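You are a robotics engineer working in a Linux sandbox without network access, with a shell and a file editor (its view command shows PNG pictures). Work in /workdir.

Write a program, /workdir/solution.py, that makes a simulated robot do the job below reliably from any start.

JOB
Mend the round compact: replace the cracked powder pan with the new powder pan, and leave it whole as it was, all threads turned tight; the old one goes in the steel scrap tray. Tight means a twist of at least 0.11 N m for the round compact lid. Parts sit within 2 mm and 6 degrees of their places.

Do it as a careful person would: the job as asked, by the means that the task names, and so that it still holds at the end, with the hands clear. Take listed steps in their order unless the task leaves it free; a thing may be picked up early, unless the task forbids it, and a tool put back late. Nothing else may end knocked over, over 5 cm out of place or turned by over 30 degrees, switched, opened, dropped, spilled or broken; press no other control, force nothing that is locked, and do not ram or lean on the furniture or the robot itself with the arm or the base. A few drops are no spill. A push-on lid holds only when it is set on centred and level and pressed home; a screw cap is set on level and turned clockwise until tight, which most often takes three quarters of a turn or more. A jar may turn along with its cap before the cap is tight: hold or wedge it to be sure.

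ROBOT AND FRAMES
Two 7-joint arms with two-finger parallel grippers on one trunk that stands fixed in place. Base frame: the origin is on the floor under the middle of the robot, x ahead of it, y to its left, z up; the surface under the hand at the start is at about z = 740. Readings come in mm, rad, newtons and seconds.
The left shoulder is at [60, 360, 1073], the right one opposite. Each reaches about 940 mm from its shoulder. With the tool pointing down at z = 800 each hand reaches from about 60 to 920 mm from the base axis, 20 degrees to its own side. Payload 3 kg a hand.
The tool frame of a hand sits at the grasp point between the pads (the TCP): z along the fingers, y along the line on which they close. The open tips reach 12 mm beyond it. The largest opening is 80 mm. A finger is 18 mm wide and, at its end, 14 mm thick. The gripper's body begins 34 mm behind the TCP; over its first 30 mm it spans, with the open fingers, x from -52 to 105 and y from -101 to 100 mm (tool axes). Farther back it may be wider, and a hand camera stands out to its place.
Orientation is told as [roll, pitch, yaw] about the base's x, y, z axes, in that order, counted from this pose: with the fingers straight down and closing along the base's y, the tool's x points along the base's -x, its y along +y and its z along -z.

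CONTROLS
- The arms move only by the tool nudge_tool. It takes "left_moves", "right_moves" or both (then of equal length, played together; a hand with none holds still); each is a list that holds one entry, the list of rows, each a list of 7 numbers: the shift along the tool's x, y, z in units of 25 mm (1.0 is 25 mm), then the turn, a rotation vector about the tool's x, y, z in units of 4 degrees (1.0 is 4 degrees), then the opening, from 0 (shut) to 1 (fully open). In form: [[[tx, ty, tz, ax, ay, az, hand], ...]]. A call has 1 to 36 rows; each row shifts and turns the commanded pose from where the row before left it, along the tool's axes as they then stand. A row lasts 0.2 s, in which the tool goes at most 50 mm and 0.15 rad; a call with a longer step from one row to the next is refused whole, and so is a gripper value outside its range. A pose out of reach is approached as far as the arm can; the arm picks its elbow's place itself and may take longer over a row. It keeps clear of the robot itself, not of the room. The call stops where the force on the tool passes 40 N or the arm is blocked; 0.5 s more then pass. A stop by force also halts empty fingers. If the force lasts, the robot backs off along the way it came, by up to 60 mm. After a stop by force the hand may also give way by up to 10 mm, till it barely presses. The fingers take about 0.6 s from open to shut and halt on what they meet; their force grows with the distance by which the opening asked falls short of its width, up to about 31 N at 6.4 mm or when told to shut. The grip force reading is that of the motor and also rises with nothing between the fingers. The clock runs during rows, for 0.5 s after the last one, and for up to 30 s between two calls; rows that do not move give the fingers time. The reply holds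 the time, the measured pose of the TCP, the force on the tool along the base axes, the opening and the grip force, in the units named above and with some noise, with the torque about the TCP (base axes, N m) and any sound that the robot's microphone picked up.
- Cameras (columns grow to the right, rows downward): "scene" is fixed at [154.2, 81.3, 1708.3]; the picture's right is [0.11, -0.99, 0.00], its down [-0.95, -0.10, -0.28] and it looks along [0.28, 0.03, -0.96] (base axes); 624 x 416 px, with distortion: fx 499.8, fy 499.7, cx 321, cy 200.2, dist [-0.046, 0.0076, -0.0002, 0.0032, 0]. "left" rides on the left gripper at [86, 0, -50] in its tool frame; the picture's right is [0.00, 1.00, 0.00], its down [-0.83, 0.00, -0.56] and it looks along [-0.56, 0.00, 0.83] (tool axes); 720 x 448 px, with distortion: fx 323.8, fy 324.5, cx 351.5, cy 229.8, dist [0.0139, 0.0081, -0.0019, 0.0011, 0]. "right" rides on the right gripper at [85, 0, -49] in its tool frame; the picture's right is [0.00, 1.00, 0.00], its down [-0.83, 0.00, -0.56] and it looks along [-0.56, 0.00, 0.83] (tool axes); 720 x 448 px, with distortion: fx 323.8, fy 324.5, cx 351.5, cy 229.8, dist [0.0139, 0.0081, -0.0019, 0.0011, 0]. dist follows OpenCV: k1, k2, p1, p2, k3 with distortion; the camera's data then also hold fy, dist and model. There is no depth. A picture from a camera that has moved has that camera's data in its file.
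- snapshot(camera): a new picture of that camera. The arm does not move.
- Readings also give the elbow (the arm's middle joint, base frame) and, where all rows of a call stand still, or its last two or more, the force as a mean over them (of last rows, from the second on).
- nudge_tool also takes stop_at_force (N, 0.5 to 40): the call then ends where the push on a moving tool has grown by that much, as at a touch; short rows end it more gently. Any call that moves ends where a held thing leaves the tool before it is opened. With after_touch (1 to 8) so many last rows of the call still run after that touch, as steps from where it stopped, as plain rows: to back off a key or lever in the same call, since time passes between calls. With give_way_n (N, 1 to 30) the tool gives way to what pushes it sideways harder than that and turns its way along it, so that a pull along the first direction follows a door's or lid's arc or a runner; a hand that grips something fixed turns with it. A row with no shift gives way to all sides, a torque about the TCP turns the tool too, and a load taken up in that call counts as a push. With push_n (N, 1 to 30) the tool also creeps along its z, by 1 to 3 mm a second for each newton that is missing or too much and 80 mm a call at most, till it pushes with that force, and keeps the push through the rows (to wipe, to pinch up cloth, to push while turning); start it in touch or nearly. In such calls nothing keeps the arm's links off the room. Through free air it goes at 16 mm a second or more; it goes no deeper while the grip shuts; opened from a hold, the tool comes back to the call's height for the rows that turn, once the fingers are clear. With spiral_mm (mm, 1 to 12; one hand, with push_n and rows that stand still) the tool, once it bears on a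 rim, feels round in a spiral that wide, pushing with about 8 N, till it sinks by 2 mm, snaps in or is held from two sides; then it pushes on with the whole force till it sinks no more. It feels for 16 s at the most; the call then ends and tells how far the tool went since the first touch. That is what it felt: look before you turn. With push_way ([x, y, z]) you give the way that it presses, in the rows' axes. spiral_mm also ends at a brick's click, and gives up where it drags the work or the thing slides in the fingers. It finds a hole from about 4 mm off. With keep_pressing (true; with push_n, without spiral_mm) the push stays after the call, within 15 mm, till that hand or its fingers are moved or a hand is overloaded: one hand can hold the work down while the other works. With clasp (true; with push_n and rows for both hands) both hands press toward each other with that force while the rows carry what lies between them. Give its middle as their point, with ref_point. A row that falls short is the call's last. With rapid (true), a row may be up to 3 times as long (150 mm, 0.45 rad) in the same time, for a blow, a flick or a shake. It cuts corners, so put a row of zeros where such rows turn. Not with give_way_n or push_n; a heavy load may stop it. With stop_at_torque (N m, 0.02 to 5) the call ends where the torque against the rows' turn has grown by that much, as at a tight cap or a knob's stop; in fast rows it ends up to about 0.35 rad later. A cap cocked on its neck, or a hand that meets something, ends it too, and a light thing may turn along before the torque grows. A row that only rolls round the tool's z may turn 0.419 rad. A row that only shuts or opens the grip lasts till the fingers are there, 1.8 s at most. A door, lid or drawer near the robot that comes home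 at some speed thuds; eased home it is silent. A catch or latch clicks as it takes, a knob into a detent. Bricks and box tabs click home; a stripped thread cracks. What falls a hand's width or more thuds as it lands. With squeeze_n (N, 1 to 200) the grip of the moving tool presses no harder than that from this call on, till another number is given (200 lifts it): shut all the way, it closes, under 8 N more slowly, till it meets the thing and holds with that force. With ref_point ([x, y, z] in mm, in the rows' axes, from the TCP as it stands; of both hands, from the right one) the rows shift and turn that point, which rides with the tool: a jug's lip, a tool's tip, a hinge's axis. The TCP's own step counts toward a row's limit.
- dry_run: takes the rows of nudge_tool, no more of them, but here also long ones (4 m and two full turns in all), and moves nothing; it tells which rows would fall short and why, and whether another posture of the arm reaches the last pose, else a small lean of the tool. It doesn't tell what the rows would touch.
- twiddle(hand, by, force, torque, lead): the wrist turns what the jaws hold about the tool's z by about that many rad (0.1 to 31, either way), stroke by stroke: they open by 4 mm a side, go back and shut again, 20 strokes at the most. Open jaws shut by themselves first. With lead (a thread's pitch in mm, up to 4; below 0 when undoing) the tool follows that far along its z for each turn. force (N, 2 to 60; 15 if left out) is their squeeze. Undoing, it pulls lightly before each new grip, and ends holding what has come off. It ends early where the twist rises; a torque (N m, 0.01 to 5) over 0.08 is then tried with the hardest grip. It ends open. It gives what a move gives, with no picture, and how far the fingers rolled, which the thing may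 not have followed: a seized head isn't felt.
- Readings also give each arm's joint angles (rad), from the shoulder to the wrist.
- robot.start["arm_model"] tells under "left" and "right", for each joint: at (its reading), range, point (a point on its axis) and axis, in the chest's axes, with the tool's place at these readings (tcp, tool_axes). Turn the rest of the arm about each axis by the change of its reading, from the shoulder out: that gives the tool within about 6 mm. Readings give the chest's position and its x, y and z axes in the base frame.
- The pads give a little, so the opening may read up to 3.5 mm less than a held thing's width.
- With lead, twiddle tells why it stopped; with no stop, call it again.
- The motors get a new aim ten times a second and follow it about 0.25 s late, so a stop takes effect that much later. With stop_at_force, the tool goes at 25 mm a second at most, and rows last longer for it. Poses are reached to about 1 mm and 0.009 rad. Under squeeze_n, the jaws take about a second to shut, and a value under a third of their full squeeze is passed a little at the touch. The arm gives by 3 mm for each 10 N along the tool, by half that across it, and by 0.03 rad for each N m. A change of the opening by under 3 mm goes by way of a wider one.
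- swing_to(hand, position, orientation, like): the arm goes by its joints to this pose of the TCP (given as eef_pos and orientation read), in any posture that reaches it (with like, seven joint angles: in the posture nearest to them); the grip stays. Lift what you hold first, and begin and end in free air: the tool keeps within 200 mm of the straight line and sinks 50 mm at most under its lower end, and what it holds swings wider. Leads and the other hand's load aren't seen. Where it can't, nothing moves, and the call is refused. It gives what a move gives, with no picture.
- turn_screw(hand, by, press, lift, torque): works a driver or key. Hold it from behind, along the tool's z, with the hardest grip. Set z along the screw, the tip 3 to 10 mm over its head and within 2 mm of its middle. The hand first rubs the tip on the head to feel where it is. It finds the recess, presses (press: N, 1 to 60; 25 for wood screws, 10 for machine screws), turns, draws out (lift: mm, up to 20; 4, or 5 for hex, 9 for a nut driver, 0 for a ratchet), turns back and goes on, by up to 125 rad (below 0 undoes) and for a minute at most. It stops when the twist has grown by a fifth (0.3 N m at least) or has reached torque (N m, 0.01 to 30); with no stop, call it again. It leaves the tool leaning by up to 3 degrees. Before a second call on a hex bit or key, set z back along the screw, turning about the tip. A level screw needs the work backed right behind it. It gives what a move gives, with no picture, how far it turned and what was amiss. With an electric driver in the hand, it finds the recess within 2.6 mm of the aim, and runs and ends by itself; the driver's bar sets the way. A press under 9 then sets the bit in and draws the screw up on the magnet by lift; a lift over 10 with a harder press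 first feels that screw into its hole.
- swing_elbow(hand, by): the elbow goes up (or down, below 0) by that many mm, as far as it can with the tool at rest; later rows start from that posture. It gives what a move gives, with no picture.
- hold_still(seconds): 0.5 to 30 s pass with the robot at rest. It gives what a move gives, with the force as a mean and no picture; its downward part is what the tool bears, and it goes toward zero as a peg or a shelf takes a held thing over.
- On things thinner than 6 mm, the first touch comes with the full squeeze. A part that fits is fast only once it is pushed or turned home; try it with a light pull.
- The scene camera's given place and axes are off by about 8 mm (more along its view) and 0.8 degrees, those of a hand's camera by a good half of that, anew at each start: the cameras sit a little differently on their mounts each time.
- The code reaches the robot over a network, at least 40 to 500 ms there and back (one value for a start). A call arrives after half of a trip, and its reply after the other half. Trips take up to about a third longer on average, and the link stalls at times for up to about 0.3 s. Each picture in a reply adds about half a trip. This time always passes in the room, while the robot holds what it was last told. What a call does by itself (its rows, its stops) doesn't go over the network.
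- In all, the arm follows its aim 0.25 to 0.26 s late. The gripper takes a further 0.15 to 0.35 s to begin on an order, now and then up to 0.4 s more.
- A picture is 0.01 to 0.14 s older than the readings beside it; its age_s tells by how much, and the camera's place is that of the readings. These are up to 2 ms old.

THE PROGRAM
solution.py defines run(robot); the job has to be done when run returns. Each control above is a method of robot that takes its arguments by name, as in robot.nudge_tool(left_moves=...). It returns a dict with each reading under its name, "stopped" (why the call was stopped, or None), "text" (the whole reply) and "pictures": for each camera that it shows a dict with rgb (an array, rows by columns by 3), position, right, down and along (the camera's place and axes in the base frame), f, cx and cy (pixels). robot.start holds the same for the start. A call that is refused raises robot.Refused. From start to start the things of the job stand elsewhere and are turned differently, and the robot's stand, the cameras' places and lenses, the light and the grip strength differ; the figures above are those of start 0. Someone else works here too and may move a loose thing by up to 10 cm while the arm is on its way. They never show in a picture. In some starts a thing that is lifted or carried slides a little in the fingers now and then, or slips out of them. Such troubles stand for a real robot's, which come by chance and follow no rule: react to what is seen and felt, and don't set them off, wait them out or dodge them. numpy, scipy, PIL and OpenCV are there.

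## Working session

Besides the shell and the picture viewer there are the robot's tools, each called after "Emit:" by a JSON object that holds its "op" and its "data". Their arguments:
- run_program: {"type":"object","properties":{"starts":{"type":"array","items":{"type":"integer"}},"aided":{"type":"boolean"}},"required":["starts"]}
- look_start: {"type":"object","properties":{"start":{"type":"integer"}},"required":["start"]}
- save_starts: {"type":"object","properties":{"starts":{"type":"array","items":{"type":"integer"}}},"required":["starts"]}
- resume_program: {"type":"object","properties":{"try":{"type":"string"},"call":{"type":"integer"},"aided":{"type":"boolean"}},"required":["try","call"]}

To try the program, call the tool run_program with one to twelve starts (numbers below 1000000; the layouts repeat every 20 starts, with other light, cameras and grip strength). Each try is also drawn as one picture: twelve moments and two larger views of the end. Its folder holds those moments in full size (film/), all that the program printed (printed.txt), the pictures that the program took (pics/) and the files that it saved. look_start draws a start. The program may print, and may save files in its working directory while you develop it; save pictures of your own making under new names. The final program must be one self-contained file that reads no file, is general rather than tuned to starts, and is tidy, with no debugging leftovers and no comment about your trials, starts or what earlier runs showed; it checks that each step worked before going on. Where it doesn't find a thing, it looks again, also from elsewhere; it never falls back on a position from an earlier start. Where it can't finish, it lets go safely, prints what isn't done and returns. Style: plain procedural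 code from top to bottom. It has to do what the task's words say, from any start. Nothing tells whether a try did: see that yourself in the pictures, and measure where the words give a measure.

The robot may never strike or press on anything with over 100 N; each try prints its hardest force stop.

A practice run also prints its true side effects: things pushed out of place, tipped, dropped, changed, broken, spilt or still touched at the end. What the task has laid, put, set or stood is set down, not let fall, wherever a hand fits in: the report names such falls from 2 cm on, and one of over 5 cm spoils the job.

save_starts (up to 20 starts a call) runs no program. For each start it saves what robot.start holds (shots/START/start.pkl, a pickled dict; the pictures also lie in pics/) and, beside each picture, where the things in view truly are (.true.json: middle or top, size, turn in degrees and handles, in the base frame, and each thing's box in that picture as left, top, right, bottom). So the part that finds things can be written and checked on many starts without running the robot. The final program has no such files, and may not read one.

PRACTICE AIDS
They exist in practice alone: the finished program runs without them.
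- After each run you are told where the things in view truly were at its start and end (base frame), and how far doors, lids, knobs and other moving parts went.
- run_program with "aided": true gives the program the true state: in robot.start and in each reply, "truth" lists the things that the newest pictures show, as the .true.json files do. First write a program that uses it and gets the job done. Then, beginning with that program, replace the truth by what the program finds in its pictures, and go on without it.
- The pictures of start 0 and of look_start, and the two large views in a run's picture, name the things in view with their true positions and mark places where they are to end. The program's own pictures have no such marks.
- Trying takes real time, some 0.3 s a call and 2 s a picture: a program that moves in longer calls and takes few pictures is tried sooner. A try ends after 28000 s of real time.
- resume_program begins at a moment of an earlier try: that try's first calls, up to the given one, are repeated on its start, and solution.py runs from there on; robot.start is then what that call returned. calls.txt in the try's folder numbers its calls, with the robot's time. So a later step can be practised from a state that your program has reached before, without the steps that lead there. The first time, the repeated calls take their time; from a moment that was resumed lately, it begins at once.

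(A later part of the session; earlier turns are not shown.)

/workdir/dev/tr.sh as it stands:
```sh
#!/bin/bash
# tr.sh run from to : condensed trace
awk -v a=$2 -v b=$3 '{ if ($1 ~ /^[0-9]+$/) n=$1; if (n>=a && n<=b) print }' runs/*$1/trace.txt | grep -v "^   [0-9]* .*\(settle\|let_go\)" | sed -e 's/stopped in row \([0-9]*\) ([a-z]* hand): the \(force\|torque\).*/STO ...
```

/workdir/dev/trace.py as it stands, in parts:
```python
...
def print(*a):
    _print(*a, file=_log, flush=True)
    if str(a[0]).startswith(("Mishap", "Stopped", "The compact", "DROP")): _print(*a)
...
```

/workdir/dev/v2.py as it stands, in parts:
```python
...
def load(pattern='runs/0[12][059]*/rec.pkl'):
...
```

```bash
cd /workdir; bash dev/tr.sh 041_start154 548 582 | cut -c1-330
```

```text
   548 close>sits_right>find>look picture 70
      note puff [ 578.7 -128.4  779.2] err [-0.3 -0.4  0.2]
   549 close>sits_right>feel_top>travel>fly 1059.6 [577.0, -128.9, 837.2] 0 F [0.3, 0.1, 0.1] T 0.01 w 26.8 0.0
   550 close>sits_right>feel_top>sink>shift 1062.2 [579.4, -127.2, 807.9] 0 F [-0.5, 0.8, 0.1] T -0.03 w 26.8 0.0
   553 close>sits_right>feel_top>touch>shift 1066.0 [578.8, -128.2, 802.6] 0 F [-0.7, -0.5, 0.0] T 0.02 w 26.8 0.1 STOP8
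   554 close>seat>find>travel>fly 1067.2 [578.5, -128.6, 837.8] -1 F [0.4, -0.1, -0.1] T 0.01 w 26.8 0.1
   555 close>seat>find>travel>fly 1069.3 [680.8, -56.5, 837.5] 0 F [0.1, -0.8, 0.4] T -0.03 w 26.8 0.1
   556 close>seat>find>look picture 71
      note lid [626.1 -55.2 752.2] err [ 0.1 -0.2  0.2]
   557 close>seat>pick>travel>fly 1071.4 [625.1, -53.7, 837.2] 0 F [-0.4, 0.2, -0.1] T 0.01 w 74.4 0.0
   560 close>seat>pick>sink>shift 1077.9 [626.4, -54.7, 775.9] 0 F [-1.1, -0.5, 0.5] T 0.0 w 74.4 0.0
   561 close>seat>pick>stay 1079.5 [626.4, -54.7, 775.9] 0 F [0.9, 0.1, -1.1] T 0.03 w 58.2 23.8
   562 close>seat>pick>fly 1081.1 [627.4, -56.5, 822.3] 0 F [-0.6, -0.4, 0.2] T -0.01 w 58.2 23.6
   563 close>seat>find>travel>fly 1083.2 [634.3, -127.1, 821.7] 0 F [0.5, 0.1, -0.2] T 0.0 w 58.2 23.4
      truth round compact lid [634.0, -127.0, 814.0] tilt 1
      in hand lid [ 0. -0.  0.] tilt 1
   564 close>seat>find>look picture 72
      note puff [ 579.1 -128.1  779.2] err [ 0.1 -0.1  0.2]
   565 close>seat>carry>travel>fly 1085.2 [579.0, -129.8, 822.2] 0 F [0.0, -0.2, -0.9] T 0.0 w 58.2 24.4
   567 close>seat>sink>shift 1087.2 [579.3, -128.0, 818.2] 0 F [0.3, 0.3, 0.2] T 0.03 w 58.2 24.1
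   569 close>seat>touch>shift 1093.1 [579.2, -128.2, 792.0] 0 F [-0.3, -0.3, 0.7] T -0.03 w 58.2 23.8 STOP23
   570 close>seat>press>stay 1094.8 [579.5, -128.1, 791.8] 0 F [-1.8, -0.3, 6.5] T 0.0 w 58.2 24.3
      truth powder puff [577.0, -127.0, 786.0] tilt 4
      truth round compact lid [579.0, -128.0, 784.0] tilt 0
   576 close>seat>release>look picture 73
   577 close>seat>release>fly 1102.2 [578.9, -127.1, 837.8] 0 F [0.6, 0.1, 0.6] T -0.02 w 75.5 0.2
   578 close>sits_right>find>travel>fly 1103.5 [634.0, -128.5, 837.0] 0 F [-0.8, 0.9, -0.3] T 0.04 w 75.5 0.1
   579 close>sits_right>find>look picture 74
      note lid [ 579.3 -128.3  768. ] err [ 0.3 -0.3 -0. ]
   580 close>stand_on_lid>fly 1105.0 [580.7, -128.7, 837.4] 0 F [1.1, -0.1, -0.7] T 0.02 w 75.5 0.1
   581 close>stand_on_lid>feel_top>travel>fly 1112.9 [579.5, -129.0, 836.3] 179 F [-0.4, 0.3, -0.3] T 0.0 w 26.0 0.1
   582 close>stand_on_lid>feel_top>travel>fly 1116.5 [579.2, -128.6, 836.5] -136 F [-0.2, 0.4, 0.3] T 0.0 w 26.0 0.1
```

```bash
cd /workdir; cat > dev/t14.py <<'E'
import sys,pickle,glob,numpy as np
f=glob.glob('runs/*'+sys.argv[1]+'/rec.pkl')[0]
R=pickle.load(open(f,'rb')); a,b=int(sys.argv[2]),int(sys.argv[3])
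prev={}
for i,r in enumerate(R):
    T=r['truth']
    if a<=i<=b:
        print(i,r['n'],r['tag'])
        for k in ('powder puff','gold bezel','new powder pan','round compact base','round compact lid'):
            if k in T and T[k] is not prev.get(k): print('    ',k,{x:y for x,y in T[k].items() if x not in('name',)})
    prev=T
E
python3 dev/t14.py 041_start154 68 80 | cut -c1-260; ls runs/041_start154; ls runs/041_start154/film | head -20
```

```text
68 539 look_round>look
     powder puff {'centre': [579.0, -128.0, 785.0], 'size': [42.0, 42.0, 11.0], 'yaw': -28.0, 'tilt': 0, 'foot_top_z': [779.0, 790.0]}
     gold bezel {'centre': [580.0, -129.0, 776.0], 'size': [50.0, 50.0, 13.0], 'yaw': -168.0, 'tilt': 0, 'foot_top_z': [769.0, 782.0]}
     new powder pan {'centre': [580.0, -129.0, 770.0], 'size': [40.0, 40.0, 13.0], 'yaw': -22.0, 'tilt': 0, 'foot_top_z': [764.0, 777.0]}
     round compact base {'centre': [580.0, -129.0, 760.0], 'size': [58.0, 58.0, 17.0], 'yaw': -27.0, 'tilt': 0, 'foot_top_z': [752.0, 769.0]}
     round compact lid {'centre': [626.0, -55.0, 768.0], 'size': [59.0, 59.0, 32.0], 'yaw': -155.0, 'tilt': 0, 'foot_top_z': [752.0, 784.0]}
69 542 close>put_in>take_off>lies_level>find>look
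     powder puff {'centre': [579.0, -128.0, 785.0], 'size': [42.0, 42.0, 11.0], 'yaw': -28.0, 'tilt': 0, 'foot_top_z': [779.0, 790.0]}
     gold bezel {'centre': [580.0, -129.0, 776.0], 'size': [50.0, 50.0, 13.0], 'yaw': -168.0, 'tilt': 0, 'foot_top_z': [769.0, 782.0]}
     new powder pan {'centre': [580.0, -129.0, 770.0], 'size': [40.0, 40.0, 13.0], 'yaw': -22.0, 'tilt': 0, 'foot_top_z': [764.0, 777.0]}
     round compact base {'centre': [580.0, -129.0, 760.0], 'size': [58.0, 58.0, 17.0], 'yaw': -27.0, 'tilt': 0, 'foot_top_z': [752.0, 769.0]}
     round compact lid {'centre': [626.0, -55.0, 768.0], 'size': [59.0, 59.0, 32.0], 'yaw': -155.0, 'tilt': 0, 'foot_top_z': [752.0, 784.0]}
70 548 close>put_in>sits_right>find>look
     powder puff {'centre': [579.0, -128.0, 785.0], 'size': [42.0, 42.0, 11.0], 'yaw': -28.0, 'tilt': 0, 'foot_top_z': [779.0, 790.0]}
     gold bezel {'centre': [580.0, -129.0, 776.0], 'size': [50.0, 50.0, 13.0], 'yaw': -168.0, 'tilt': 0, 'foot_top_z': [769.0, 782.0]}
     new powder pan {'centre': [580.0, -129.0, 770.0], 'size': [40.0, 40.0, 13.0], 'yaw': -22.0, 'tilt': 0, 'foot_top_z': [764.0, 777.0]}
     round compact base {'centre': [580.0, -129.0, 760.0], 'size': [58.0, 58.0, 17.0], 'yaw': -27.0, 'tilt': 0, 'foot_top_z': [752.0, 769.0]}
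     round compact lid {'centre': [626.0, -55.0, 768.0], 'size': [59.0, 59.0, 32.0], 'yaw': -155.0, 'tilt': 0, 'foot_top_z': [752.0, 784.0]}
71 556 close>put_in>seat>find>look
     powder puff {'centre': [579.0, -128.0, 785.0], 'size': [42.0, 42.0, 11.0], 'yaw': -28.0, 'tilt': 0, 'foot_top_z': [779.0, 790.0]}
     gold bezel {'centre': [580.0, -129.0, 776.0], 'size': [50.0, 50.0, 13.0], 'yaw': -168.0, 'tilt': 0, 'foot_top_z': [769.0, 782.0]}
     new powder pan {'centre': [580.0, -129.0, 770.0], 'size': [40.0, 40.0, 13.0], 'yaw': -22.0, 'tilt': 0, 'foot_top_z': [764.0, 777.0]}
     round compact base {'centre': [580.0, -129.0, 760.0], 'size': [58.0, 58.0, 17.0], 'yaw': -27.0, 'tilt': 0, 'foot_top_z': [752.0, 769.0]}
     round compact lid {'centre': [626.0, -55.0, 768.0], 'size': [59.0, 59.0, 32.0], 'yaw': -155.0, 'tilt': 0, 'foot_top_z': [752.0, 784.0]}
72 564 close>put_in>seat>find>look
     powder puff {'centre': [579.0, -128.0, 785.0], 'size': [42.0, 42.0, 11.0], 'yaw': -28.0, 'tilt': 0, 'foot_top_z': [779.0, 790.0]}
     gold bezel {'centre': [580.0, -129.0, 776.0], 'size': [50.0, 50.0, 13.0], 'yaw': -168.0, 'tilt': 0, 'foot_top_z': [769.0, 782.0]}
     new powder pan {'centre': [580.0, -129.0, 770.0], 'size': [40.0, 40.0, 13.0], 'yaw': -22.0, 'tilt': 0, 'foot_top_z': [764.0, 777.0]}
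     round compact base {'centre': [580.0, -129.0, 760.0], 'size': [58.0, 58.0, 17.0], 'yaw': -27.0, 'tilt': 0, 'foot_top_z': [752.0, 769.0]}
     round compact lid {'centre': [634.0, -127.0, 814.0], 'size': [59.0, 59.0, 32.0], 'yaw': -155.0, 'tilt': 1, 'foot_top_z': [797.0, 830.0]}
73 576 close>put_in>seat>release>look
     powder puff {'centre': [577.0, -127.0, 786.0], 'size': [42.0, 42.0, 11.0], 'yaw': -28.0, 'tilt': 4, 'foot_top_z': [779.0, 793.0]}
     gold bezel {'centre': [579.0, -128.0, 776.0], 'size': [50.0, 50.0, 13.0], 'yaw': -169.0, 'tilt': 0, 'foot_top_z': [769.0, 782.0]}
     new powder pan {'centre': [579.0, -128.0, 770.0], 'size': [40.0, 40.0, 13.0], 'yaw': -22.0, 'tilt': 0, 'foot_top_z': [764.0, 777.0]}
     round compact base {'centre': [579.0, -128.0, 760.0], 'size': [58.0, 58.0, 17.0], 'yaw': -28.0, 'tilt': 0, 'foot_top_z': [752.0, 769.0]}
     round compact lid {'centre': [579.0, -128.0, 784.0], 'size': [59.0, 59.0, 32.0], 'yaw': -155.0, 'tilt': 0, 'foot_top_z': [768.0, 800.0]}
74 579 close>put_in>sits_right>find>look
     powder puff {'centre': [577.0, -127.0, 786.0], 'size': [42.0, 42.0, 11.0], 'yaw': -28.0, 'tilt': 4, 'foot_top_z': [779.0, 793.0]}
     gold bezel {'centre': [579.0, -128.0, 776.0], 'size': [50.0, 50.0, 13.0], 'yaw': -169.0, 'tilt': 0, 'foot_top_z': [769.0, 782.0]}
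     new powder pan {'centre': [579.0, -128.0, 770.0], 'size': [40.0, 40.0, 13.0], 'yaw': -22.0, 'tilt': 0, 'foot_top_z': [764.0, 777.0]}
     round compact base {'centre': [579.0, -128.0, 760.0], 'size': [58.0, 58.0, 17.0], 'yaw': -28.0, 'tilt': 0, 'foot_top_z': [752.0, 769.0]}
     round compact lid {'centre': [579.0, -128.0, 784.0], 'size': [59.0, 59.0, 32.0], 'yaw': -155.0, 'tilt': 0, 'foot_top_z': [768.0, 800.0]}
75 591 close>sits_right>find>look
     powder puff {'centre': [579.0, -127.0, 785.0], 'size': [42.0, 42.0, 11.0], 'yaw': -28.0, 'tilt': 4, 'foot_top_z': [779.0, 792.0]}
     gold bezel {'centre': [581.0, -128.0, 776.0], 'size': [50.0, 50.0, 13.0], 'yaw': -170.0, 'tilt': 0, 'foot_top_z': [769.0, 782.0]}
     new powder pan {'centre': [580.0, -128.0, 770.0], 'size': [40.0, 40.0, 13.0], 'yaw': -23.0, 'tilt': 0, 'foot_top_z': [764.0, 777.0]}
     round compact base {'centre': [581.0, -128.0, 760.0], 'size': [58.0, 58.0, 17.0], 'yaw': -29.0, 'tilt': 0, 'foot_top_z': [752.0, 769.0]}
     round compact lid {'centre': [581.0, -128.0, 782.0], 'size': [59.0, 59.0, 32.0], 'yaw': -4.0, 'tilt': 0, 'foot_top_z': [766.0, 798.0]}
76 607 close>sits_right>find>look
     powder puff {'centre': [581.0, -127.0, 785.0], 'size': [42.0, 42.0, 11.0], 'yaw': -29.0, 'tilt': 3, 'foot_top_z': [779.0, 792.0]}
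     gold bezel {'centre': [583.0, -128.0, 776.0], 'size': [50.0, 50.0, 13.0], 'yaw': -170.0, 'tilt': 0, 'foot_top_z': [769.0, 782.0]}
     new powder pan {'centre': [582.0, -128.0, 770.0], 'size': [40.0, 40.0, 13.0], 'yaw': -23.0, 'tilt': 0, 'foot_top_z': [764.0, 777.0]}
     round compact base {'centre': [583.0, -128.0, 760.0], 'size': [58.0, 58.0, 17.0], 'yaw': -29.0, 'tilt': 0, 'foot_top_z': [752.0, 769.0]}
     round compact lid {'centre': [583.0, -128.0, 781.0], 'size': [59.0, 59.0, 32.0], 'yaw': 147.0, 'tilt': 0, 'foot_top_z': [765.0, 797.0]}
77 621 look_round>look
     powder puff {'centre': [584.0, -126.0, 785.0], 'size': [42.0, 42.0, 11.0], 'yaw': -31.0, 'tilt': 3, 'foot_top_z': [779.0, 792.0]}
     gold bezel {'centre': [586.0, -126.0, 776.0], 'size': [50.0, 50.0, 13.0], 'yaw': -172.0, 'tilt': 0, 'foot_top_z': [769.0, 782.0]}
     new powder pan {'centre': [585.0, -126.0, 770.0], 'size': [40.0, 40.0, 13.0], 'yaw': -25.0, 'tilt': 0, 'foot_top_z': [764.0, 777.0]}
     round compact base {'centre': [586.0, -126.0, 760.0], 'size': [58.0, 58.0, 17.0], 'yaw': -31.0, 'tilt': 0, 'foot_top_z': [752.0, 769.0]}
     round compact lid {'centre': [586.0, -126.0, 780.0], 'size': [59.0, 59.0, 32.0], 'yaw': 21.0, 'tilt': 0, 'foot_top_z': [764.0, 796.0]}
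78 624 scrap>find_tray>look
     powder puff {'centre': [584.0, -126.0, 785.0], 'size': [42.0, 42.0, 11.0], 'yaw': -31.0, 'tilt': 3, 'foot_top_z': [779.0, 792.0]}
     gold bezel {'centre': [586.0, -126.0, 776.0], 'size': [50.0, 50.0, 13.0], 'yaw': -172.0, 'tilt': 0, 'foot_top_z': [769.0, 782.0]}
     new powder pan {'centre': [585.0, -126.0, 770.0], 'size': [40.0, 40.0, 13.0], 'yaw': -25.0, 'tilt': 0, 'foot_top_z': [764.0, 777.0]}
     round compact base {'centre': [586.0, -126.0, 760.0], 'size': [58.0, 58.0, 17.0], 'yaw': -31.0, 'tilt': 0, 'foot_top_z': [752.0, 769.0]}
     round compact lid {'centre': [586.0, -126.0, 780.0], 'size': [59.0, 59.0, 32.0], 'yaw': 21.0, 'tilt': 0, 'foot_top_z': [764.0, 796.0]}
79 627 scrap>lies_level>find>look
     powder puff {'centre': [584.0, -126.0, 785.0], 'size': [42.0, 42.0, 11.0], 'yaw': -31.0, 'tilt': 3, 'foot_top_z': [779.0, 792.0]}
     gold bezel {'centre': [586.0, -126.0, 776.0], 'size': [50.0, 50.0, 13.0], 'yaw': -172.0, 'tilt': 0, 'foot_top_z': [769.0, 782.0]}
     new powder pan {'centre': [585.0, -126.0, 770.0], 'size': [40.0, 40.0, 13.0], 'yaw': -25.0, 'tilt': 0, 'foot_top_z': [764.0, 777.0]}
     round compact base {'centre': [586.0, -126.0, 760.0], 'size': [58.0, 58.0, 17.0], 'yaw': -31.0, 'tilt': 0, 'foot_top_z': [752.0, 769.0]}
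     round compact lid {'centre': [586.0, -126.0, 780.0], 'size': [59.0, 59.0, 32.0], 'yaw': 21.0, 'tilt': 0, 'foot_top_z': [764.0, 796.0]}
calls.txt
film
film.png
pics
printed.txt
rec.pkl
solution.py
trace.txt
00_0s.png
01_40s.png
02_84s.png
03_133s.png
04_191s.png
05_273s.png
06_430s.png
07_595s.png
08_775s.png
09_915s.png
10_1078s.png
11_1230s.png
```

```bash
cd /workdir; grep -n "truth powder puff" runs/040_start157/trace.txt | tail -8; tail -70 runs/040_start157/trace.txt | grep -v "settle\|let_go" | cut -c1-170
```

```text
738:      truth powder puff [500.0, 0.0, 757.0] tilt 0
761:      truth powder puff [377.0, 44.0, 788.0] tilt 0
787:      truth powder puff [359.0, 126.0, 757.0] tilt 0
824:      truth powder puff [434.0, 39.0, 799.0] tilt 0
839:      truth powder puff [379.0, 26.0, 785.0] tilt 0
1192:      truth powder puff [379.0, 32.0, 786.0] tilt 10
1212:      truth powder puff [380.0, 30.0, 786.0] tilt 10
1229:      truth powder puff [381.0, 27.0, 786.0] tilt 8
   1056 close>put_in>seat>touch>shift 2490.1 [379.9, 26.9, 792.0] 0 F [-0.1, 0.4, -1.2] T -0.02 w 57.2 20.7 stopped in row 23 (left hand): the force on the tool changed b
   1057 close>put_in>seat>press>stay 2492.1 [380.1, 26.8, 791.8] 0 F [-1.2, 2.4, 6.2] T -0.01 w 57.2 21.2
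      truth new powder pan [379.0, 27.0, 770.0] tilt 0
      truth powder puff [379.0, 32.0, 786.0] tilt 10
      truth round compact lid [379.0, 26.0, 784.0] tilt 0
   1063 close>put_in>seat>release>look picture 130
   1064 close>put_in>seat>release>fly 2502.6 [379.1, 27.4, 837.5] 0 F [1.3, 0.7, -0.7] T -0.01 w 75.6 0.0
   1065 close>put_in>sits_right>find>travel>fly 2504.2 [434.4, 27.1, 836.7] 0 F [-0.2, 1.1, 0.2] T 0.02 w 75.6 0.0
   1066 close>put_in>sits_right>find>look picture 131
      note lid [379.1  26.4 768.2] err [0.1 0.4 0.2]
   1067 close>stand_on_lid>fly 2506.7 [381.3, 26.0, 838.0] 0 F [-0.2, 0.9, 0.0] T -0.05 w 75.6 0.0
   1068 close>stand_on_lid>feel_top>travel>fly 2509.5 [377.9, 25.2, 837.6] 36 F [-0.3, 0.7, -1.1] T 0.04 w 25.7 0.1
   1069 close>stand_on_lid>feel_top>sink>shift 2511.9 [378.9, 27.8, 818.5] 36 F [0.0, 0.4, 0.8] T 0.0 w 25.7 0.1
   1071 close>stand_on_lid>feel_top>touch>shift 2515.7 [378.8, 26.1, 812.2] 36 F [0.0, -0.7, 1.0] T -0.04 w 25.7 0.1 stopped in row 7 (left hand): the force on the tool c
   1072 close>press>stay 2517.8 [378.9, 25.1, 811.8] 36 F [-1.7, 2.4, 16.1] T 0.0 w 26.4 0.9
   1073 close>roll 2523.6 [379.4, 25.2, 810.5] -174 F [1.5, 2.5, 15.1] T -0.01 w 26.3 0.8
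   1074 close>ease>shift 2524.9 [378.0, 25.0, 810.8] -174 F [0.9, 0.4, 2.1] T -0.02 w 25.9 0.3
   1075 close>sits_right>find>travel>fly 2526.6 [378.4, 24.7, 836.3] -174 F [0.4, -0.8, 0.6] T 0.0 w 25.8 0.1
   1076 close>sits_right>find>travel>fly 2534.8 [432.7, 26.9, 837.1] -3 F [0.6, 0.4, 0.4] T 0.01 w 25.8 0.2
   1077 close>sits_right>find>travel>fly 2536.4 [434.5, 27.0, 836.4] 0 F [0.8, -0.2, 0.4] T -0.01 w 25.8 0.1
      truth round compact base [379.0, 24.0, 760.0] tilt 0
      truth new powder pan [379.0, 25.0, 770.0] tilt 0
      truth powder puff [380.0, 30.0, 786.0] tilt 10
      truth gold bezel [379.0, 24.0, 776.0] tilt 0
      truth round compact lid [379.0, 24.0, 782.0] tilt 0
   1078 close>sits_right>find>look picture 132
      note lid [379.4  24.6 766.9] err [0.4 0.6 0.9]
   1079 close>stand_on_lid>fly 2538.9 [378.7, 25.1, 837.7] 0 F [0.3, 0.0, 0.1] T -0.01 w 25.8 0.0
   1080 close>stand_on_lid>feel_top>travel>fly 2541.7 [379.4, 24.1, 837.2] 39 F [0.1, -0.3, -0.1] T -0.02 w 25.8 0.1
   1081 close>stand_on_lid>feel_top>sink>shift 2544.2 [379.5, 24.3, 817.5] 39 F [0.8, 0.5, -0.1] T -0.03 w 25.8 0.1
   1082 close>stand_on_lid>feel_top>touch>shift 2546.5 [379.4, 23.7, 810.7] 39 F [0.8, 0.3, 0.5] T -0.01 w 25.8 0.1 stopped in row 7 (left hand): the force on the tool ch
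   1083 close>press>stay 2548.5 [380.1, 23.4, 810.4] 39 F [-2.9, 4.1, 17.1] T -0.01 w 25.9 0.0
   1084 close>roll 2554.4 [380.8, 23.4, 808.9] -171 F [0.6, 2.8, 16.7] T -0.05 w 25.9 0.0
   1085 close>ease>shift 2555.8 [380.0, 23.9, 809.3] -171 F [0.0, -1.2, 0.9] T -0.02 w 26.0 0.1
   1086 close>sits_right>find>travel>fly 2557.4 [379.7, 24.1, 836.9] -171 F [-0.5, -0.2, -0.6] T -0.01 w 25.7 0.0
   1087 close>sits_right>find>travel>fly 2565.6 [434.1, 24.6, 837.2] -2 F [-0.5, 0.3, 0.6] T -0.02 w 25.7 0.1
   1088 close>sits_right>find>travel>fly 2567.3 [434.2, 24.7, 836.9] 0 F [1.3, -1.5, -0.4] T 0.0 w 25.7 0.1
      truth round compact base [381.0, 23.0, 760.0] tilt 0
      truth new powder pan [380.0, 23.0, 770.0] tilt 0
      truth powder puff [381.0, 27.0, 786.0] tilt 8
      truth gold bezel [381.0, 23.0, 776.0] tilt 0
      truth round compact lid [381.0, 23.0, 781.0] tilt 0
   1089 close>sits_right>find>look picture 133
      note lid [380.5  23.1 765.4] err [-0.5  0.1  0.4]
   1090 close>stand_on_lid>fly 2569.7 [380.3, 23.0, 836.7] 0 F [-0.1, 0.2, -0.9] T 0.0 w 25.7 0.0
   1091 close>stand_on_lid>feel_top>travel>fly 2572.8 [381.6, 22.8, 836.7] 43 F [-0.2, -0.4, 0.0] T -0.04 w 25.7 0.1
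   1092 close>stand_on_lid>feel_top>sink>shift 2575.4 [380.1, 23.6, 816.6] 42 F [0.6, -0.2, -0.6] T 0.01 w 25.7 0.1
   1097 close>stand_on_lid>feel_top>touch>shift 2582.7 [381.2, 22.6, 809.3] 42 F [-0.3, 0.3, -0.1] T 0.0 w 25.8 0.0 stopped in row 8 (left hand): the force on the tool ch
   1098 close>press>stay 2584.7 [381.6, 22.2, 809.0] 42 F [-1.5, 2.1, 16.0] T 0.0 w 26.0 0.2
   1099 close>roll 2588.3 [380.8, 21.5, 808.4] -61 F [0.3, -1.9, 1.2] T -0.01 w 26.1 0.1 stopped in row 14 (left hand): the torque grew by the amount asked; the commanded
   1100 close>press>stay 2590.3 [381.7, 20.9, 807.8] -62 F [-3.6, 5.5, 29.2] T -0.03 w 26.0 0.1
   1101 close>roll 2597.1 [382.0, 20.2, 808.4] -81 F [-0.7, 0.1, 3.6] T -0.01 w 26.0 0.4 stopped in row 14 (left hand): the torque grew by the amount asked; the commanded
   1102 close>ease>shift 2598.2 [381.7, 19.5, 809.5] -81 F [0.5, 0.0, 0.6] T -0.02 w 25.7 0.1
The compact is done
```

```bash
cd /workdir; cat > dev/t15.py <<'E'
import sys,glob,pickle,numpy as np
for f in sorted(sum((glob.glob(g) for g in sys.argv[1:]),[])):
    try: R=pickle.load(open(f,'rb'))
    except Exception: continue
    if not R or 'tag' not in R[0]: continue
    out=[]
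    for a,r in zip(R,R[1:]):
        T=r['truth']; l,b=T.get('round compact lid'),T.get('round compact base')
        if not l or not b or 'powder puff' not in T or 'powder puff' not in a['truth']: continue
        if np.linalg.norm(np.subtract(l['centre'],b['centre'])[:2])>3 or l['centre'][2]>786: continue
        s=''.join(c if (k in T and T[k] is not a['truth'].get(k)) else '-' for c,k in zip('PBNC',('powder puff','gold bezel','new powder pan','round compact base')))
        p=T['powder puff']
        out.append(s+(str(np.subtract(p['centre'],b['centre'])[:2].astype(int).tolist())+str(p['tilt']) if s[0]=='P' else ''))
    print(f[5:17],*out[-7:])
E
python3 dev/t15.py 'runs/03[2-9]*/rec.pkl' 'runs/04*/rec.pkl' | cut -c1-170
```

```text
032_start20/ -BNC -BNC -BNC -BNC
032_start21/ PBNC[0, 0]0 PBNC[0, 0]0 PBNC[1, 0]0 PBNC[0, 0]0
032_start23/ --NC --NC --NC --NC
033_start100 --NC --NC --NC --NC
033_start101 --NC --NC --NC --NC
033_start102 --NC --NC --NC --NC
033_start103 --NC --NC --NC --NC
033_start104 --NC --NC --NC --NC
033_start105 --NC --NC --NC --NC
033_start106 --NC --NC --NC --NC
033_start107 --NC --NC --NC --NC
033_start108 --NC --NC --NC --NC
033_start109 --NC --NC --NC --NC
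033_start110 --NC --NC --NC --NC
033_start111 --NC --NC --NC --NC
034_start112 --NC --NC --NC --NC --NC --NC
034_start113 --NC --NC --NC --NC --NC --NC
034_start114 --NC --NC --NC --NC --NC --NC
034_start115 --NC --NC --NC --NC --NC --NC
034_start116 --NC --NC --NC --NC --NC --NC
034_start117 --NC --NC --NC --NC --NC --NC
034_start118 --NC --NC --NC --NC --NC --NC
034_start119 PBNC[1, 0]0 PBNC[1, 0]0 PBNC[1, 1]0 PBNC[2, 1]0 PBNC[1, 0]0 PBNC[1, 0]0
034_start122 --NC --NC --NC --NC --NC --NC
034_start124 --NC --NC --NC --NC --NC --NC
034_start125 --NC --NC --NC --NC --NC --NC
034_start128 --NC --NC --NC --NC --NC --NC
035_start140
035_start142
035_start144 --NC --NC --NC --NC --NC --NC
035_start146 --NC --NC --NC --NC --NC --NC
035_start148
035_start149
035_start151 --NC --NC --NC --NC --NC --NC --NC
035_start153
035_start156 --NC --NC --NC --NC --NC --NC
035_start157
036_start151
037_start112
038_start140
038_start141 --NC --NC --NC --NC --NC --NC
038_start142 --NC --NC --NC --NC --NC --NC
038_start143
038_start145 --NC --NC --NC --NC --NC --NC
038_start148
038_start149
038_start151 -BNC -BNC -BNC -BNC -BNC -BNC
038_start153 --NC --NC --NC --NC --NC --NC
038_start157
039_start140
039_start142
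039_start148
039_start149
039_start153
039_start157
040_start140
040_start142
040_start144
040_start146
040_start149
040_start157 PBNC[0, 6]10 PBNC[0, 6]10 PBNC[1, 6]10 PBNC[0, 4]8
041_start140 -BNC -BNC -BNC -BNC -BNC -BNC -BNC
041_start143 --NC --NC --NC --NC --NC --NC --NC
041_start144 --NC --NC --NC --NC --NC --NC --NC
041_start147 --NC --NC --NC --NC --NC --NC --NC
041_start148 --NC --NC --NC --NC --NC --NC --NC
041_start149 --NC --NC --NC --NC --NC --NC --NC
041_start150 --NC --NC --NC --NC --NC --NC --NC
041_start152 --NC --NC --NC --NC --NC --NC --NC
041_start154 PBNC[-2, 1]4 PBNC[-2, 1]4 PBNC[-2, 1]4 PBNC[-2, 1]3 PBNC[-2, 0]3 PBNC[-2, 0]3 PBNC[-2, 0]3
041_start155 --NC --NC --NC --NC --NC --NC --NC
041_start157
041_start158 -BNC -BNC -BNC -BNC -BNC -BNC -BNC
```

```bash
cd /workdir; cat > dev/t16.py <<'E'
import sys,glob,pickle,numpy as np
for f in sorted(sum((glob.glob(g) for g in sys.argv[1:]),[])):
    try: R=pickle.load(open(f,'rb'))
    except Exception: continue
    if not R or 'tag' not in R[0] or len(R)<20: continue
    a,r=R[-2],R[-1]
    T=r['truth']; l,b=T.get('round compact lid'),T.get('round compact base')
    if not l or not b or 'powder puff' not in T: continue
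    if np.linalg.norm(np.subtract(l['centre'],b['centre'])[:2])>3 or l['centre'][2]>786: continue
    s=''.join(c if (k in T and T[k] is not a['truth'].get(k)) else '-' for c,k in zip('PBNC',('powder puff','gold bezel','new powder pan','round compact base')))
    b0=R[0]['truth']['round compact base']
    print(f[5:17],s,np.subtract(b['centre'],b0['centre'])[:2], b['yaw']-b0['yaw'], list(R[0]['truth']))
E
python3 dev/t16.py 'runs/03[2-9]*/rec.pkl' 'runs/04*/rec.pkl' | cut -c1-60
```

```text
032_start20/ -BNC [ 8. -7.] 2.0 ['round compact base', 'new 
032_start21/ PBNC [ 1. -4.] 1.0 ['round compact base', 'new 
032_start23/ --NC [ 4. -4.] 1.0 ['round compact base', 'new 
033_start100 --NC [ 7. -8.] 3.0 ['round compact base', 'new 
033_start101 --NC [3. 4.] 1.0 ['round compact base', 'new po
033_start102 --NC [9. 3.] 4.0 ['round compact base', 'new po
033_start103 --NC [ 4. -2.] 2.0 ['round compact base', 'new 
033_start104 --NC [ 5. -4.] 3.0 ['round compact base', 'new 
033_start105 --NC [ 4. -8.] 2.0 ['round compact base', 'new 
033_start106 --NC [ 4. -6.] 2.0 ['round compact base', 'new 
033_start107 --NC [3. 4.] 3.0 ['round compact base', 'new po
033_start108 --NC [ 6. -2.] 8.0 ['round compact base', 'new 
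033_start109 --NC [7. 0.] 3.0 ['round compact base', 'new po
033_start110 --NC [ 7. -7.] 2.0 ['round compact base', 'new 
033_start111 --NC [ 1. -6.] 1.0 ['round compact base', 'new 
034_start112 --NC [ 7. -8.] -1.0 ['round compact base', 'new
034_start113 --NC [12.  9.] -1.0 ['round compact base', 'new
034_start114 --NC [9. 6.] -2.0 ['round compact base', 'new p
034_start115 --NC [ 9. -9.] -3.0 ['round compact base', 'new
034_start116 --NC [ 10. -10.] -6.0 ['round compact base', 'n
034_start117 --NC [ 9. -5.] -3.0 ['round compact base', 'new
034_start118 --NC [9. 6.] 0.0 ['round compact base', 'new po
034_start119 PBNC [ 5. 10.] 0.0 ['round compact base', 'new 
034_start122 --NC [10. -6.] -2.0 ['round compact base', 'new
034_start124 --NC [ 9. -3.] 1.0 ['round compact base', 'new 
034_start125 --NC [10. -5.] -1.0 ['round compact base', 'new
034_start128 --NC [11.  6.] -1.0 ['round compact base', 'new
035_start144 --NC [ 9. -9.] 1.0 ['round compact base', 'new 
035_start146 --NC [ 10. -11.] -2.0 ['round compact base', 'n
035_start156 --NC [11. -6.] -4.0 ['round compact base', 'new
038_start141 --NC [10. 22.] -19.0 ['round compact base', 'ne
038_start142 --NC [ 6. -5.] 0.0 ['round compact base', 'new 
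038_start145 --NC [12. 18.] 5.0 ['round compact base', 'new 
038_start151 -BNC [ 8. -7.] -1.0 ['round compact base', 'new
038_start153 --NC [13.  4.] 1.0 ['round compact base', 'new 
040_start157 PBNC [ 4. -6.] 2.0 ['round compact base', 'new 
041_start140 -BNC [ 21. -57.] -8.0 ['round compact base', 'n
041_start143 --NC [10. -4.] -3.0 ['round compact base', 'new
041_start144 --NC [ 13. -12.] -3.0 ['round compact base', 'n
041_start147 --NC [5. 7.] -2.0 ['round compact base', 'new p
041_start148 --NC [7. 8.] -1.0 ['round compact base', 'new p
041_start149 --NC [9. 8.] -4.0 ['round compact base', 'new p
041_start150 --NC [ 5. -7.] -1.0 ['round compact base', 'new
041_start152 --NC [ 6. -7.] -1.0 ['round compact base', 'new
041_start154 PBNC [9. 4.] 0.0 ['round compact base', 'new po
041_start155 --NC [11. -4.] -3.0 ['round compact base', 'new
041_start158 -BNC [11.  1.] 3.0 ['round compact base', 'new 
```

```bash
cd /workdir; grep -n "Mishap\|truth powder puff\|truth round compact base" runs/034_start119/trace.txt | cut -c1-150; grep -n "close>" runs/034_start119/trace.txt | head -40 | cut -c1-170; python3 - <<'E'
import pickle
R=pickle.load(open('runs/034_start119/rec.pkl','rb'))
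r=R[-1]; print(r['side'],r['mount'],r['bias']); print(r['truth'])
E
grep -n "Mishap\|truth powder puff" runs/032_start21/trace.txt | cut -c1-150;  grep -n "Mishap\|truth gold" runs/032_start20/trace.txt | cut -c1-150
```

```text
3:      truth round compact base [352.0, -4.0, 760.0] tilt 0
68:Mishap: the lid slipped in the fingers or out of them.
71:      truth powder puff [352.0, -1.0, 785.0] tilt 0
176:      truth powder puff [338.0, -103.0, 757.0] tilt 0
332:      truth powder puff [408.0, -16.0, 799.0] tilt 1
345:      truth powder puff [355.0, -1.0, 785.0] tilt 0
408:      truth powder puff [356.0, 2.0, 785.0] tilt 0
425:      truth round compact base [355.0, 3.0, 760.0] tilt 0
427:      truth powder puff [357.0, 4.0, 785.0] tilt 0
444:      truth round compact base [357.0, 6.0, 760.0] tilt 0
446:      truth powder puff [358.0, 6.0, 785.0] tilt 0
356:   305 close>put_in>take_off>find>travel>fly 646.1 [354.3, -1.6, 836.7] -15 F [0.0, 1.5, -0.1] T 0.03 w 25.8 0.0
357:   306 close>put_in>take_off>find>travel>fly 648.1 [394.1, 72.2, 838.0] -30 F [-0.7, -0.4, -0.6] T -0.02 w 25.8 0.2
358:   307 close>put_in>take_off>find>look picture 45
360:   308 close>put_in>sits_right>find>travel>fly 650.8 [407.7, -14.7, 837.0] -15 F [0.3, 0.2, -0.6] T 0.0 w 25.8 0.1
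361:   309 close>put_in>sits_right>find>look picture 46
363:   310 close>put_in>sits_right>feel_top>travel>fly 653.2 [354.6, -2.0, 836.0] -15 F [-0.1, -0.1, -0.6] T 0.0 w 25.8 0.0
364:   311 close>put_in>sits_right>feel_top>sink>shift 656.1 [354.9, -0.7, 809.5] -15 F [0.2, 0.1, 0.0] T 0.0 w 25.8 0.0
365:   312 close>put_in>sits_right>feel_top>sink>settle>shift 657.2 [354.4, -1.6, 808.5] -15 F [0.0, -0.5, 0.0] T 0.01 w 25.8 0.0
366:   313 close>put_in>sits_right>feel_top>touch>shift 659.6 [355.0, -1.2, 802.8] -15 F [0.2, -0.3, 0.6] T -0.01 w 25.8 0.0 stopped in row 7 (right hand): the force on t
367:   314 close>put_in>seat>find>travel>fly 661.1 [354.7, -1.5, 836.8] -15 F [0.2, -0.2, -0.3] T 0.03 w 25.8 0.0
368:   315 close>put_in>seat>find>travel>fly 663.0 [393.8, 73.4, 836.5] -30 F [-0.5, 0.1, 0.2] T -0.01 w 25.8 0.1
369:   316 close>put_in>seat>find>look picture 47
371:   317 close>put_in>seat>pick>travel>fly 666.0 [346.1, 100.4, 836.7] -30 F [0.5, 0.1, 0.0] T -0.01 w 75.6 0.1
372:   318 close>put_in>seat>pick>sink>shift 671.1 [345.8, 100.8, 776.7] -30 F [0.2, -0.3, -0.6] T 0.02 w 75.6 0.0
373:   319 close>put_in>seat>pick>sink>settle>shift 672.2 [346.0, 100.7, 775.6] -30 F [0.2, -0.2, 1.0] T 0.02 w 75.6 0.2
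374:   320 close>put_in>seat>pick>stay 674.4 [346.0, 100.7, 775.5] -30 F [0.4, 0.4, 0.4] T -0.02 w 57.2 23.3
375:   321 close>put_in>seat>pick>fly 676.4 [346.5, 99.9, 822.0] -30 F [0.9, 0.4, -0.1] T 0.02 w 57.2 23.1
376:   322 close>put_in>seat>find>travel>fly 679.7 [406.7, -15.9, 822.2] -15 F [1.0, 0.1, 0.5] T 0.02 w 57.2 23.4
379:   323 close>put_in>seat>find>look picture 48
381:   324 close>put_in>seat>carry>travel>fly 682.5 [354.4, -1.2, 822.2] -15 F [0.6, 0.1, -0.7] T 0.02 w 57.2 22.8
382:   325 close>put_in>seat>sink>shift 683.9 [354.6, -1.5, 817.0] -15 F [0.5, 0.1, 0.2] T 0.0 w 57.2 23.1
383:   326 close>put_in>seat>touch>shift 689.3 [354.4, -0.6, 791.5] -15 F [0.9, 0.9, -0.9] T 0.0 w 57.3 23.0 stopped in row 23 (right hand): the force on the tool changed
384:   327 close>put_in>seat>press>stay 691.2 [354.6, -0.4, 791.3] -15 F [-1.1, -0.5, 5.9] T 0.03 w 57.3 22.9
385:   328 close>put_in>seat>release>let_go>ease>shift 692.4 [354.6, -0.4, 791.4] -15 F [-0.4, 0.7, -0.2] T -0.01 w 57.3 23.0
386:   329 close>put_in>seat>release>let_go>stay 694.0 [354.5, -0.5, 791.5] -15 F [0.2, -0.6, -0.9] T -0.01 w 57.2 6.7
387:   330 close>put_in>seat>release>let_go>stay 695.7 [354.5, -0.5, 791.5] -15 F [-0.7, 0.1, -0.4] T 0.01 w 59.5 0.1
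388:   331 close>put_in>seat>release>let_go>stay 697.4 [354.5, -0.5, 791.5] -15 F [-0.4, -0.3, 1.1] T -0.02 w 63.5 0.1
389:   332 close>put_in>seat>release>let_go>stay 698.9 [354.5, -0.5, 791.5] -15 F [0.4, -0.4, 0.2] T -0.01 w 75.6 0.0
391:   333 close>put_in>seat>release>look picture 49
392:   334 close>put_in>seat>release>fly 701.1 [354.2, -0.6, 837.5] -15 F [0.4, 0.2, 0.2] T 0.0 w 75.6 0.1
393:   335 close>put_in>sits_right>find>travel>fly 703.0 [410.1, -0.4, 837.0] 0 F [1.1, 0.1, 0.2] T 0.0 w 75.6 0.0
394:   336 close>put_in>sits_right>find>look picture 50
396:   337 close>stand_on_lid>fly 705.5 [354.8, 0.1, 837.6] 0 F [-0.3, -0.6, 1.0] T -0.01 w 75.6 0.0
397:   338 close>stand_on_lid>feel_top>travel>fly 713.6 [355.1, 0.6, 837.2] 174 F [0.0, -0.3, -0.6] T -0.04 w 26.2 0.0
398:   339 close>stand_on_lid>feel_top>travel>fly 719.1 [354.9, 1.0, 837.0] -100 F [-0.3, 1.0, 0.0] T -0.01 w 26.2 0.1
399:   340 close>stand_on_lid>feel_top>sink>shift 721.4 [355.3, -0.6, 818.3] -100 F [-1.1, 1.2, 0.3] T 0.02 w 26.2 0.1
400:   341 close>stand_on_lid>feel_top>sink>settle>shift 722.6 [354.6, 0.2, 818.2] -100 F [-0.1, 0.0, -0.5] T 0.02 w 26.2 0.0
401:   342 close>stand_on_lid>feel_top>touch>shift 725.0 [355.1, -0.0, 812.3] -100 F [-0.2, 0.5, 0.0] T -0.02 w 26.3 0.0 stopped in row 7 (right hand): the force on the t
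402:   343 close>press>stay 726.9 [355.1, 0.4, 811.9] -100 F [0.6, -1.5, 14.5] T -0.01 w 26.3 0.1
403:   344 close>roll 732.9 [355.0, 1.3, 810.2] 50 F [0.5, -0.8, 15.9] T 0.04 w 26.3 0.6
right [-0.65664505  4.13072463 -0.76127442 -0.2421553   0.17198779  0.18818611] [0.70137098 0.27266382 0.61785298]
{'round compact base': {'name': 'round compact base', 'centre': [357.0, 6.0, 760.0], 'size': [58.0, 58.0, 17.0], 'yaw': -125.0, 'tilt': 0, 'foot_top_z': [752.0, 769.0]}, 'new powder pan': {'name': 'new powder pan', 'centre': [358.0, 6.0, 770.0], 'size': [40.0, 40.0, 13.0], 'yaw': 100.0, 'tilt': 0, 'foot_top_z': [764.0, 777.0]}, 'round compact lid': {'name': 'round compact lid', 'centre': [357.0, 6.0, 780.0], 'size': [59.0, 59.0, 32.0], 'yaw': -8.0, 'tilt': 0, 'foot_top_z': [764.0, 796.0]}, 'steel scrap tray': {'name': 'steel scrap tray', 'centre': [498.0, 58.0, 759.0], 'size': [110.0, 110.0, 14.0], 'yaw': -161.0, 'tilt': 0, 'foot_top_z': [752.0, 766.0]}, 'powder puff': {'name': 'powder puff', 'centre': [358.0, 6.0, 785.0], 'size': [42.0, 42.0, 11.0], 'yaw': -127.0, 'tilt': 0, 'foot_top_z': [779.0, 790.0]}, 'gold bezel': {'name': 'gold bezel', 'centre': [357.0, 6.0, 776.0], 'size': [50.0, 50.0, 13.0], 'yaw': -111.0, 'tilt': 0, 'foot_top_z': [769.0, 782.0]}, 'cracked powder pan': {'name': 'cracked powder pan', 'centre': [498.0, 57.0, 762.0], 'size': [40.0, 40.0, 13.0], 'yaw': -133.0, 'tilt': 0, 'foot_top_z': [756.0, 769.0]}}
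72:Mishap: the lid slipped in the fingers or out of them.
75:      truth powder puff [379.0, -12.0, 785.0] tilt 0
170:      truth powder puff [459.0, -77.0, 757.0] tilt 0
251:Mishap: the fingers closed to 0 mm, which isn't the new pan.
278:Mishap: the new pan slipped in the fingers or out of them.
357:Mishap: the bezel slipped in the fingers or out of them.
421:      truth powder puff [432.0, -12.0, 798.0] tilt 1
426:Mishap: the puff slipped in the fingers or out of them.
429:      truth powder puff [402.0, -12.0, 788.0] tilt 0
452:      truth powder puff [368.0, -107.0, 757.0] tilt 0
473:      truth powder puff [431.0, -25.0, 799.0] tilt 0
491:      truth powder puff [378.0, -11.0, 785.0] tilt 0
83:Mishap: the lid slipped in the fingers or out of them.
87:      truth gold bezel [390.0, 10.0, 776.0] tilt 0
167:Mishap: the puff slipped in the fingers or out of them.
196:Mishap: the bezel slipped in the fingers or out of them.
199:      truth gold bezel [449.0, -62.0, 758.0] tilt 0
302:      truth gold bezel [444.0, 11.0, 798.0] tilt 0
320:      truth gold bezel [392.0, 10.0, 776.0] tilt 0
438:      truth gold bezel [395.0, 7.0, 776.0] tilt 0
457:      truth gold bezel [396.0, 5.0, 776.0] tilt 0
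```

```bash
cd /workdir; grep -n "truth round compact base\|truth gold\|truth new" runs/040_start157/trace.txt | tail -14 | cut -c1-150; python3 dev/t14.py 040_start157 128 130 | cut -c1-200; awk '$1>=1048 && $1<=1063' runs/040_start157/trace.txt | cut -c1-170;  awk '$1>=565 && $1<=576' runs/041_start154/trace.txt | cut -c1-170
```

```text
445:      truth gold bezel [472.0, -36.0, 758.0] tilt 0
468:      truth gold bezel [444.0, 57.0, 758.0] tilt 180
493:      truth gold bezel [459.0, -37.0, 758.0] tilt 180
520:      truth gold bezel [449.0, 35.0, 758.0] tilt 0
545:      truth gold bezel [459.0, -39.0, 758.0] tilt 0
582:      truth gold bezel [436.0, 24.0, 799.0] tilt 1
595:      truth gold bezel [379.0, 25.0, 776.0] tilt 0
1191:      truth new powder pan [379.0, 27.0, 770.0] tilt 0
1210:      truth round compact base [379.0, 24.0, 760.0] tilt 0
1211:      truth new powder pan [379.0, 25.0, 770.0] tilt 0
1213:      truth gold bezel [379.0, 24.0, 776.0] tilt 0
1227:      truth round compact base [381.0, 23.0, 760.0] tilt 0
1228:      truth new powder pan [380.0, 23.0, 770.0] tilt 0
1230:      truth gold bezel [381.0, 23.0, 776.0] tilt 0
128 1036 close>put_in>seat>find>look
     powder puff {'centre': [379.0, 26.0, 785.0], 'size': [42.0, 42.0, 11.0], 'yaw': 74.0, 'tilt': 0, 'foot_top_z': [779.0, 790.0]}
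     gold bezel {'centre': [379.0, 25.0, 776.0], 'size': [50.0, 50.0, 13.0], 'yaw': -130.0, 'tilt': 0, 'foot_top_z': [769.0, 782.0]}
     new powder pan {'centre': [379.0, 25.0, 770.0], 'size': [40.0, 40.0, 13.0], 'yaw': 20.0, 'tilt': 0, 'foot_top_z': [764.0, 777.0]}
     round compact base {'centre': [379.0, 25.0, 760.0], 'size': [58.0, 58.0, 17.0], 'yaw': -106.0, 'tilt': 0, 'foot_top_z': [752.0, 769.0]}
     round compact lid {'centre': [424.0, -66.0, 768.0], 'size': [59.0, 59.0, 32.0], 'yaw': 169.0, 'tilt': 0, 'foot_top_z': [752.0, 784.0]}
129 1045 close>put_in>seat>find>look
     powder puff {'centre': [379.0, 26.0, 785.0], 'size': [42.0, 42.0, 11.0], 'yaw': 74.0, 'tilt': 0, 'foot_top_z': [779.0, 790.0]}
     gold bezel {'centre': [379.0, 25.0, 776.0], 'size': [50.0, 50.0, 13.0], 'yaw': -130.0, 'tilt': 0, 'foot_top_z': [769.0, 782.0]}
     new powder pan {'centre': [379.0, 25.0, 770.0], 'size': [40.0, 40.0, 13.0], 'yaw': 20.0, 'tilt': 0, 'foot_top_z': [764.0, 777.0]}
     round compact base {'centre': [379.0, 25.0, 760.0], 'size': [58.0, 58.0, 17.0], 'yaw': -106.0, 'tilt': 0, 'foot_top_z': [752.0, 769.0]}
     round compact lid {'centre': [434.0, 25.0, 815.0], 'size': [59.0, 59.0, 32.0], 'yaw': 169.0, 'tilt': 1, 'foot_top_z': [799.0, 831.0]}
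130 1063 close>put_in>seat>release>look
     powder puff {'centre': [379.0, 32.0, 786.0], 'size': [42.0, 42.0, 11.0], 'yaw': 74.0, 'tilt': 10, 'foot_top_z': [776.0, 796.0]}
     gold bezel {'centre': [379.0, 26.0, 776.0], 'size': [50.0, 50.0, 13.0], 'yaw': -130.0, 'tilt': 0, 'foot_top_z': [769.0, 782.0]}
     new powder pan {'centre': [379.0, 27.0, 770.0], 'size': [40.0, 40.0, 13.0], 'yaw': 20.0, 'tilt': 0, 'foot_top_z': [764.0, 777.0]}
     round compact base {'centre': [379.0, 26.0, 760.0], 'size': [58.0, 58.0, 17.0], 'yaw': -106.0, 'tilt': 0, 'foot_top_z': [752.0, 769.0]}
     round compact lid {'centre': [379.0, 26.0, 784.0], 'size': [59.0, 59.0, 32.0], 'yaw': 169.0, 'tilt': 0, 'foot_top_z': [768.0, 800.0]}
   1048 close>put_in>seat>sink>settle>shift 2475.9 [380.4, 26.9, 818.0] 0 F [-0.2, 0.0, -0.9] T 0.02 w 57.2 20.9
   1049 close>put_in>seat>sink>settle>shift 2477.1 [379.4, 26.0, 817.9] 0 F [-0.3, 0.4, -0.2] T 0.02 w 57.2 20.9
   1050 close>put_in>seat>sink>settle>shift 2478.3 [381.0, 25.9, 817.0] 0 F [0.1, -0.2, 0.1] T -0.02 w 57.2 21.4
   1051 close>put_in>seat>sink>settle>shift 2479.6 [380.2, 25.3, 817.7] 0 F [-0.2, -0.3, 0.2] T -0.03 w 57.2 20.8
   1052 close>put_in>seat>sink>settle>shift 2480.7 [380.3, 26.8, 817.6] 0 F [-1.2, 0.3, -0.2] T -0.02 w 57.2 21.2
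   1053 close>put_in>seat>sink>settle>shift 2482.0 [380.3, 26.7, 817.6] 0 F [0.2, -0.7, -0.5] T -0.03 w 57.2 21.0
   1054 close>put_in>seat>sink>settle>shift 2483.3 [380.1, 25.0, 817.4] 0 F [-0.4, -0.2, -0.5] T -0.01 w 57.2 20.9
   1055 close>put_in>seat>sink>settle>shift 2484.4 [379.6, 26.3, 818.7] 0 F [-0.4, 0.7, 0.3] T -0.02 w 57.2 20.8
   1056 close>put_in>seat>touch>shift 2490.1 [379.9, 26.9, 792.0] 0 F [-0.1, 0.4, -1.2] T -0.02 w 57.2 20.7 stopped in row 23 (left hand): the force on the tool changed b
   1057 close>put_in>seat>press>stay 2492.1 [380.1, 26.8, 791.8] 0 F [-1.2, 2.4, 6.2] T -0.01 w 57.2 21.2
   1058 close>put_in>seat>release>let_go>ease>shift 2493.3 [379.5, 26.0, 792.7] 0 F [-0.4, 0.3, -1.1] T -0.02 w 57.2 21.0
   1059 close>put_in>seat>release>let_go>stay 2495.0 [379.5, 26.0, 792.9] 0 F [-0.1, -0.2, -1.5] T -0.01 w 57.4 8.3
   1060 close>put_in>seat>release>let_go>stay 2497.0 [379.5, 25.8, 792.8] 0 F [0.7, 0.3, -0.1] T 0.01 w 59.4 0.2
   1061 close>put_in>seat>release>let_go>stay 2498.7 [379.5, 25.8, 792.8] 0 F [0.1, 0.1, 0.0] T 0.01 w 63.2 0.1
   1062 close>put_in>seat>release>let_go>stay 2500.2 [379.5, 25.8, 792.8] 0 F [0.8, 0.1, -0.4] T -0.01 w 75.6 0.0
   1063 close>put_in>seat>release>look picture 130
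   565 close>put_in>seat>carry>travel>fly 1085.2 [579.0, -129.8, 822.2] 0 F [0.0, -0.2, -0.9] T 0.0 w 58.2 24.4
   566 close>put_in>seat>settle>shift 1086.1 [579.2, -128.0, 822.0] 0 F [0.3, 0.2, -1.9] T 0.01 w 58.2 23.9
   567 close>put_in>seat>sink>shift 1087.2 [579.3, -128.0, 818.2] 0 F [0.3, 0.3, 0.2] T 0.03 w 58.2 24.1
   568 close>put_in>seat>sink>settle>shift 1088.0 [579.3, -128.1, 817.1] 0 F [0.1, -0.6, 0.3] T 0.03 w 58.2 24.1
   569 close>put_in>seat>touch>shift 1093.1 [579.2, -128.2, 792.0] 0 F [-0.3, -0.3, 0.7] T -0.03 w 58.2 23.8 stopped in row 23 (right hand): the force on the tool changed
   570 close>put_in>seat>press>stay 1094.8 [579.5, -128.1, 791.8] 0 F [-1.8, -0.3, 6.5] T 0.0 w 58.2 24.3
   571 close>put_in>seat>release>let_go>ease>shift 1095.6 [579.4, -128.1, 791.9] 0 F [-0.1, -0.6, 1.8] T 0.0 w 58.2 24.5
   572 close>put_in>seat>release>let_go>stay 1096.9 [579.4, -128.1, 791.9] 0 F [0.4, 0.4, -0.1] T 0.01 w 58.3 10.6
   573 close>put_in>seat>release>let_go>stay 1098.3 [579.4, -128.1, 791.8] 0 F [0.0, 0.4, 0.3] T -0.02 w 60.1 0.1
   574 close>put_in>seat>release>let_go>stay 1099.7 [579.4, -128.1, 791.8] 0 F [0.0, -0.5, -0.4] T 0.0 w 64.1 0.1
   575 close>put_in>seat>release>let_go>stay 1100.7 [579.4, -128.1, 791.8] 0 F [0.3, 0.3, 0.0] T -0.04 w 75.5 0.2
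   576 close>put_in>seat>release>look picture 73
```

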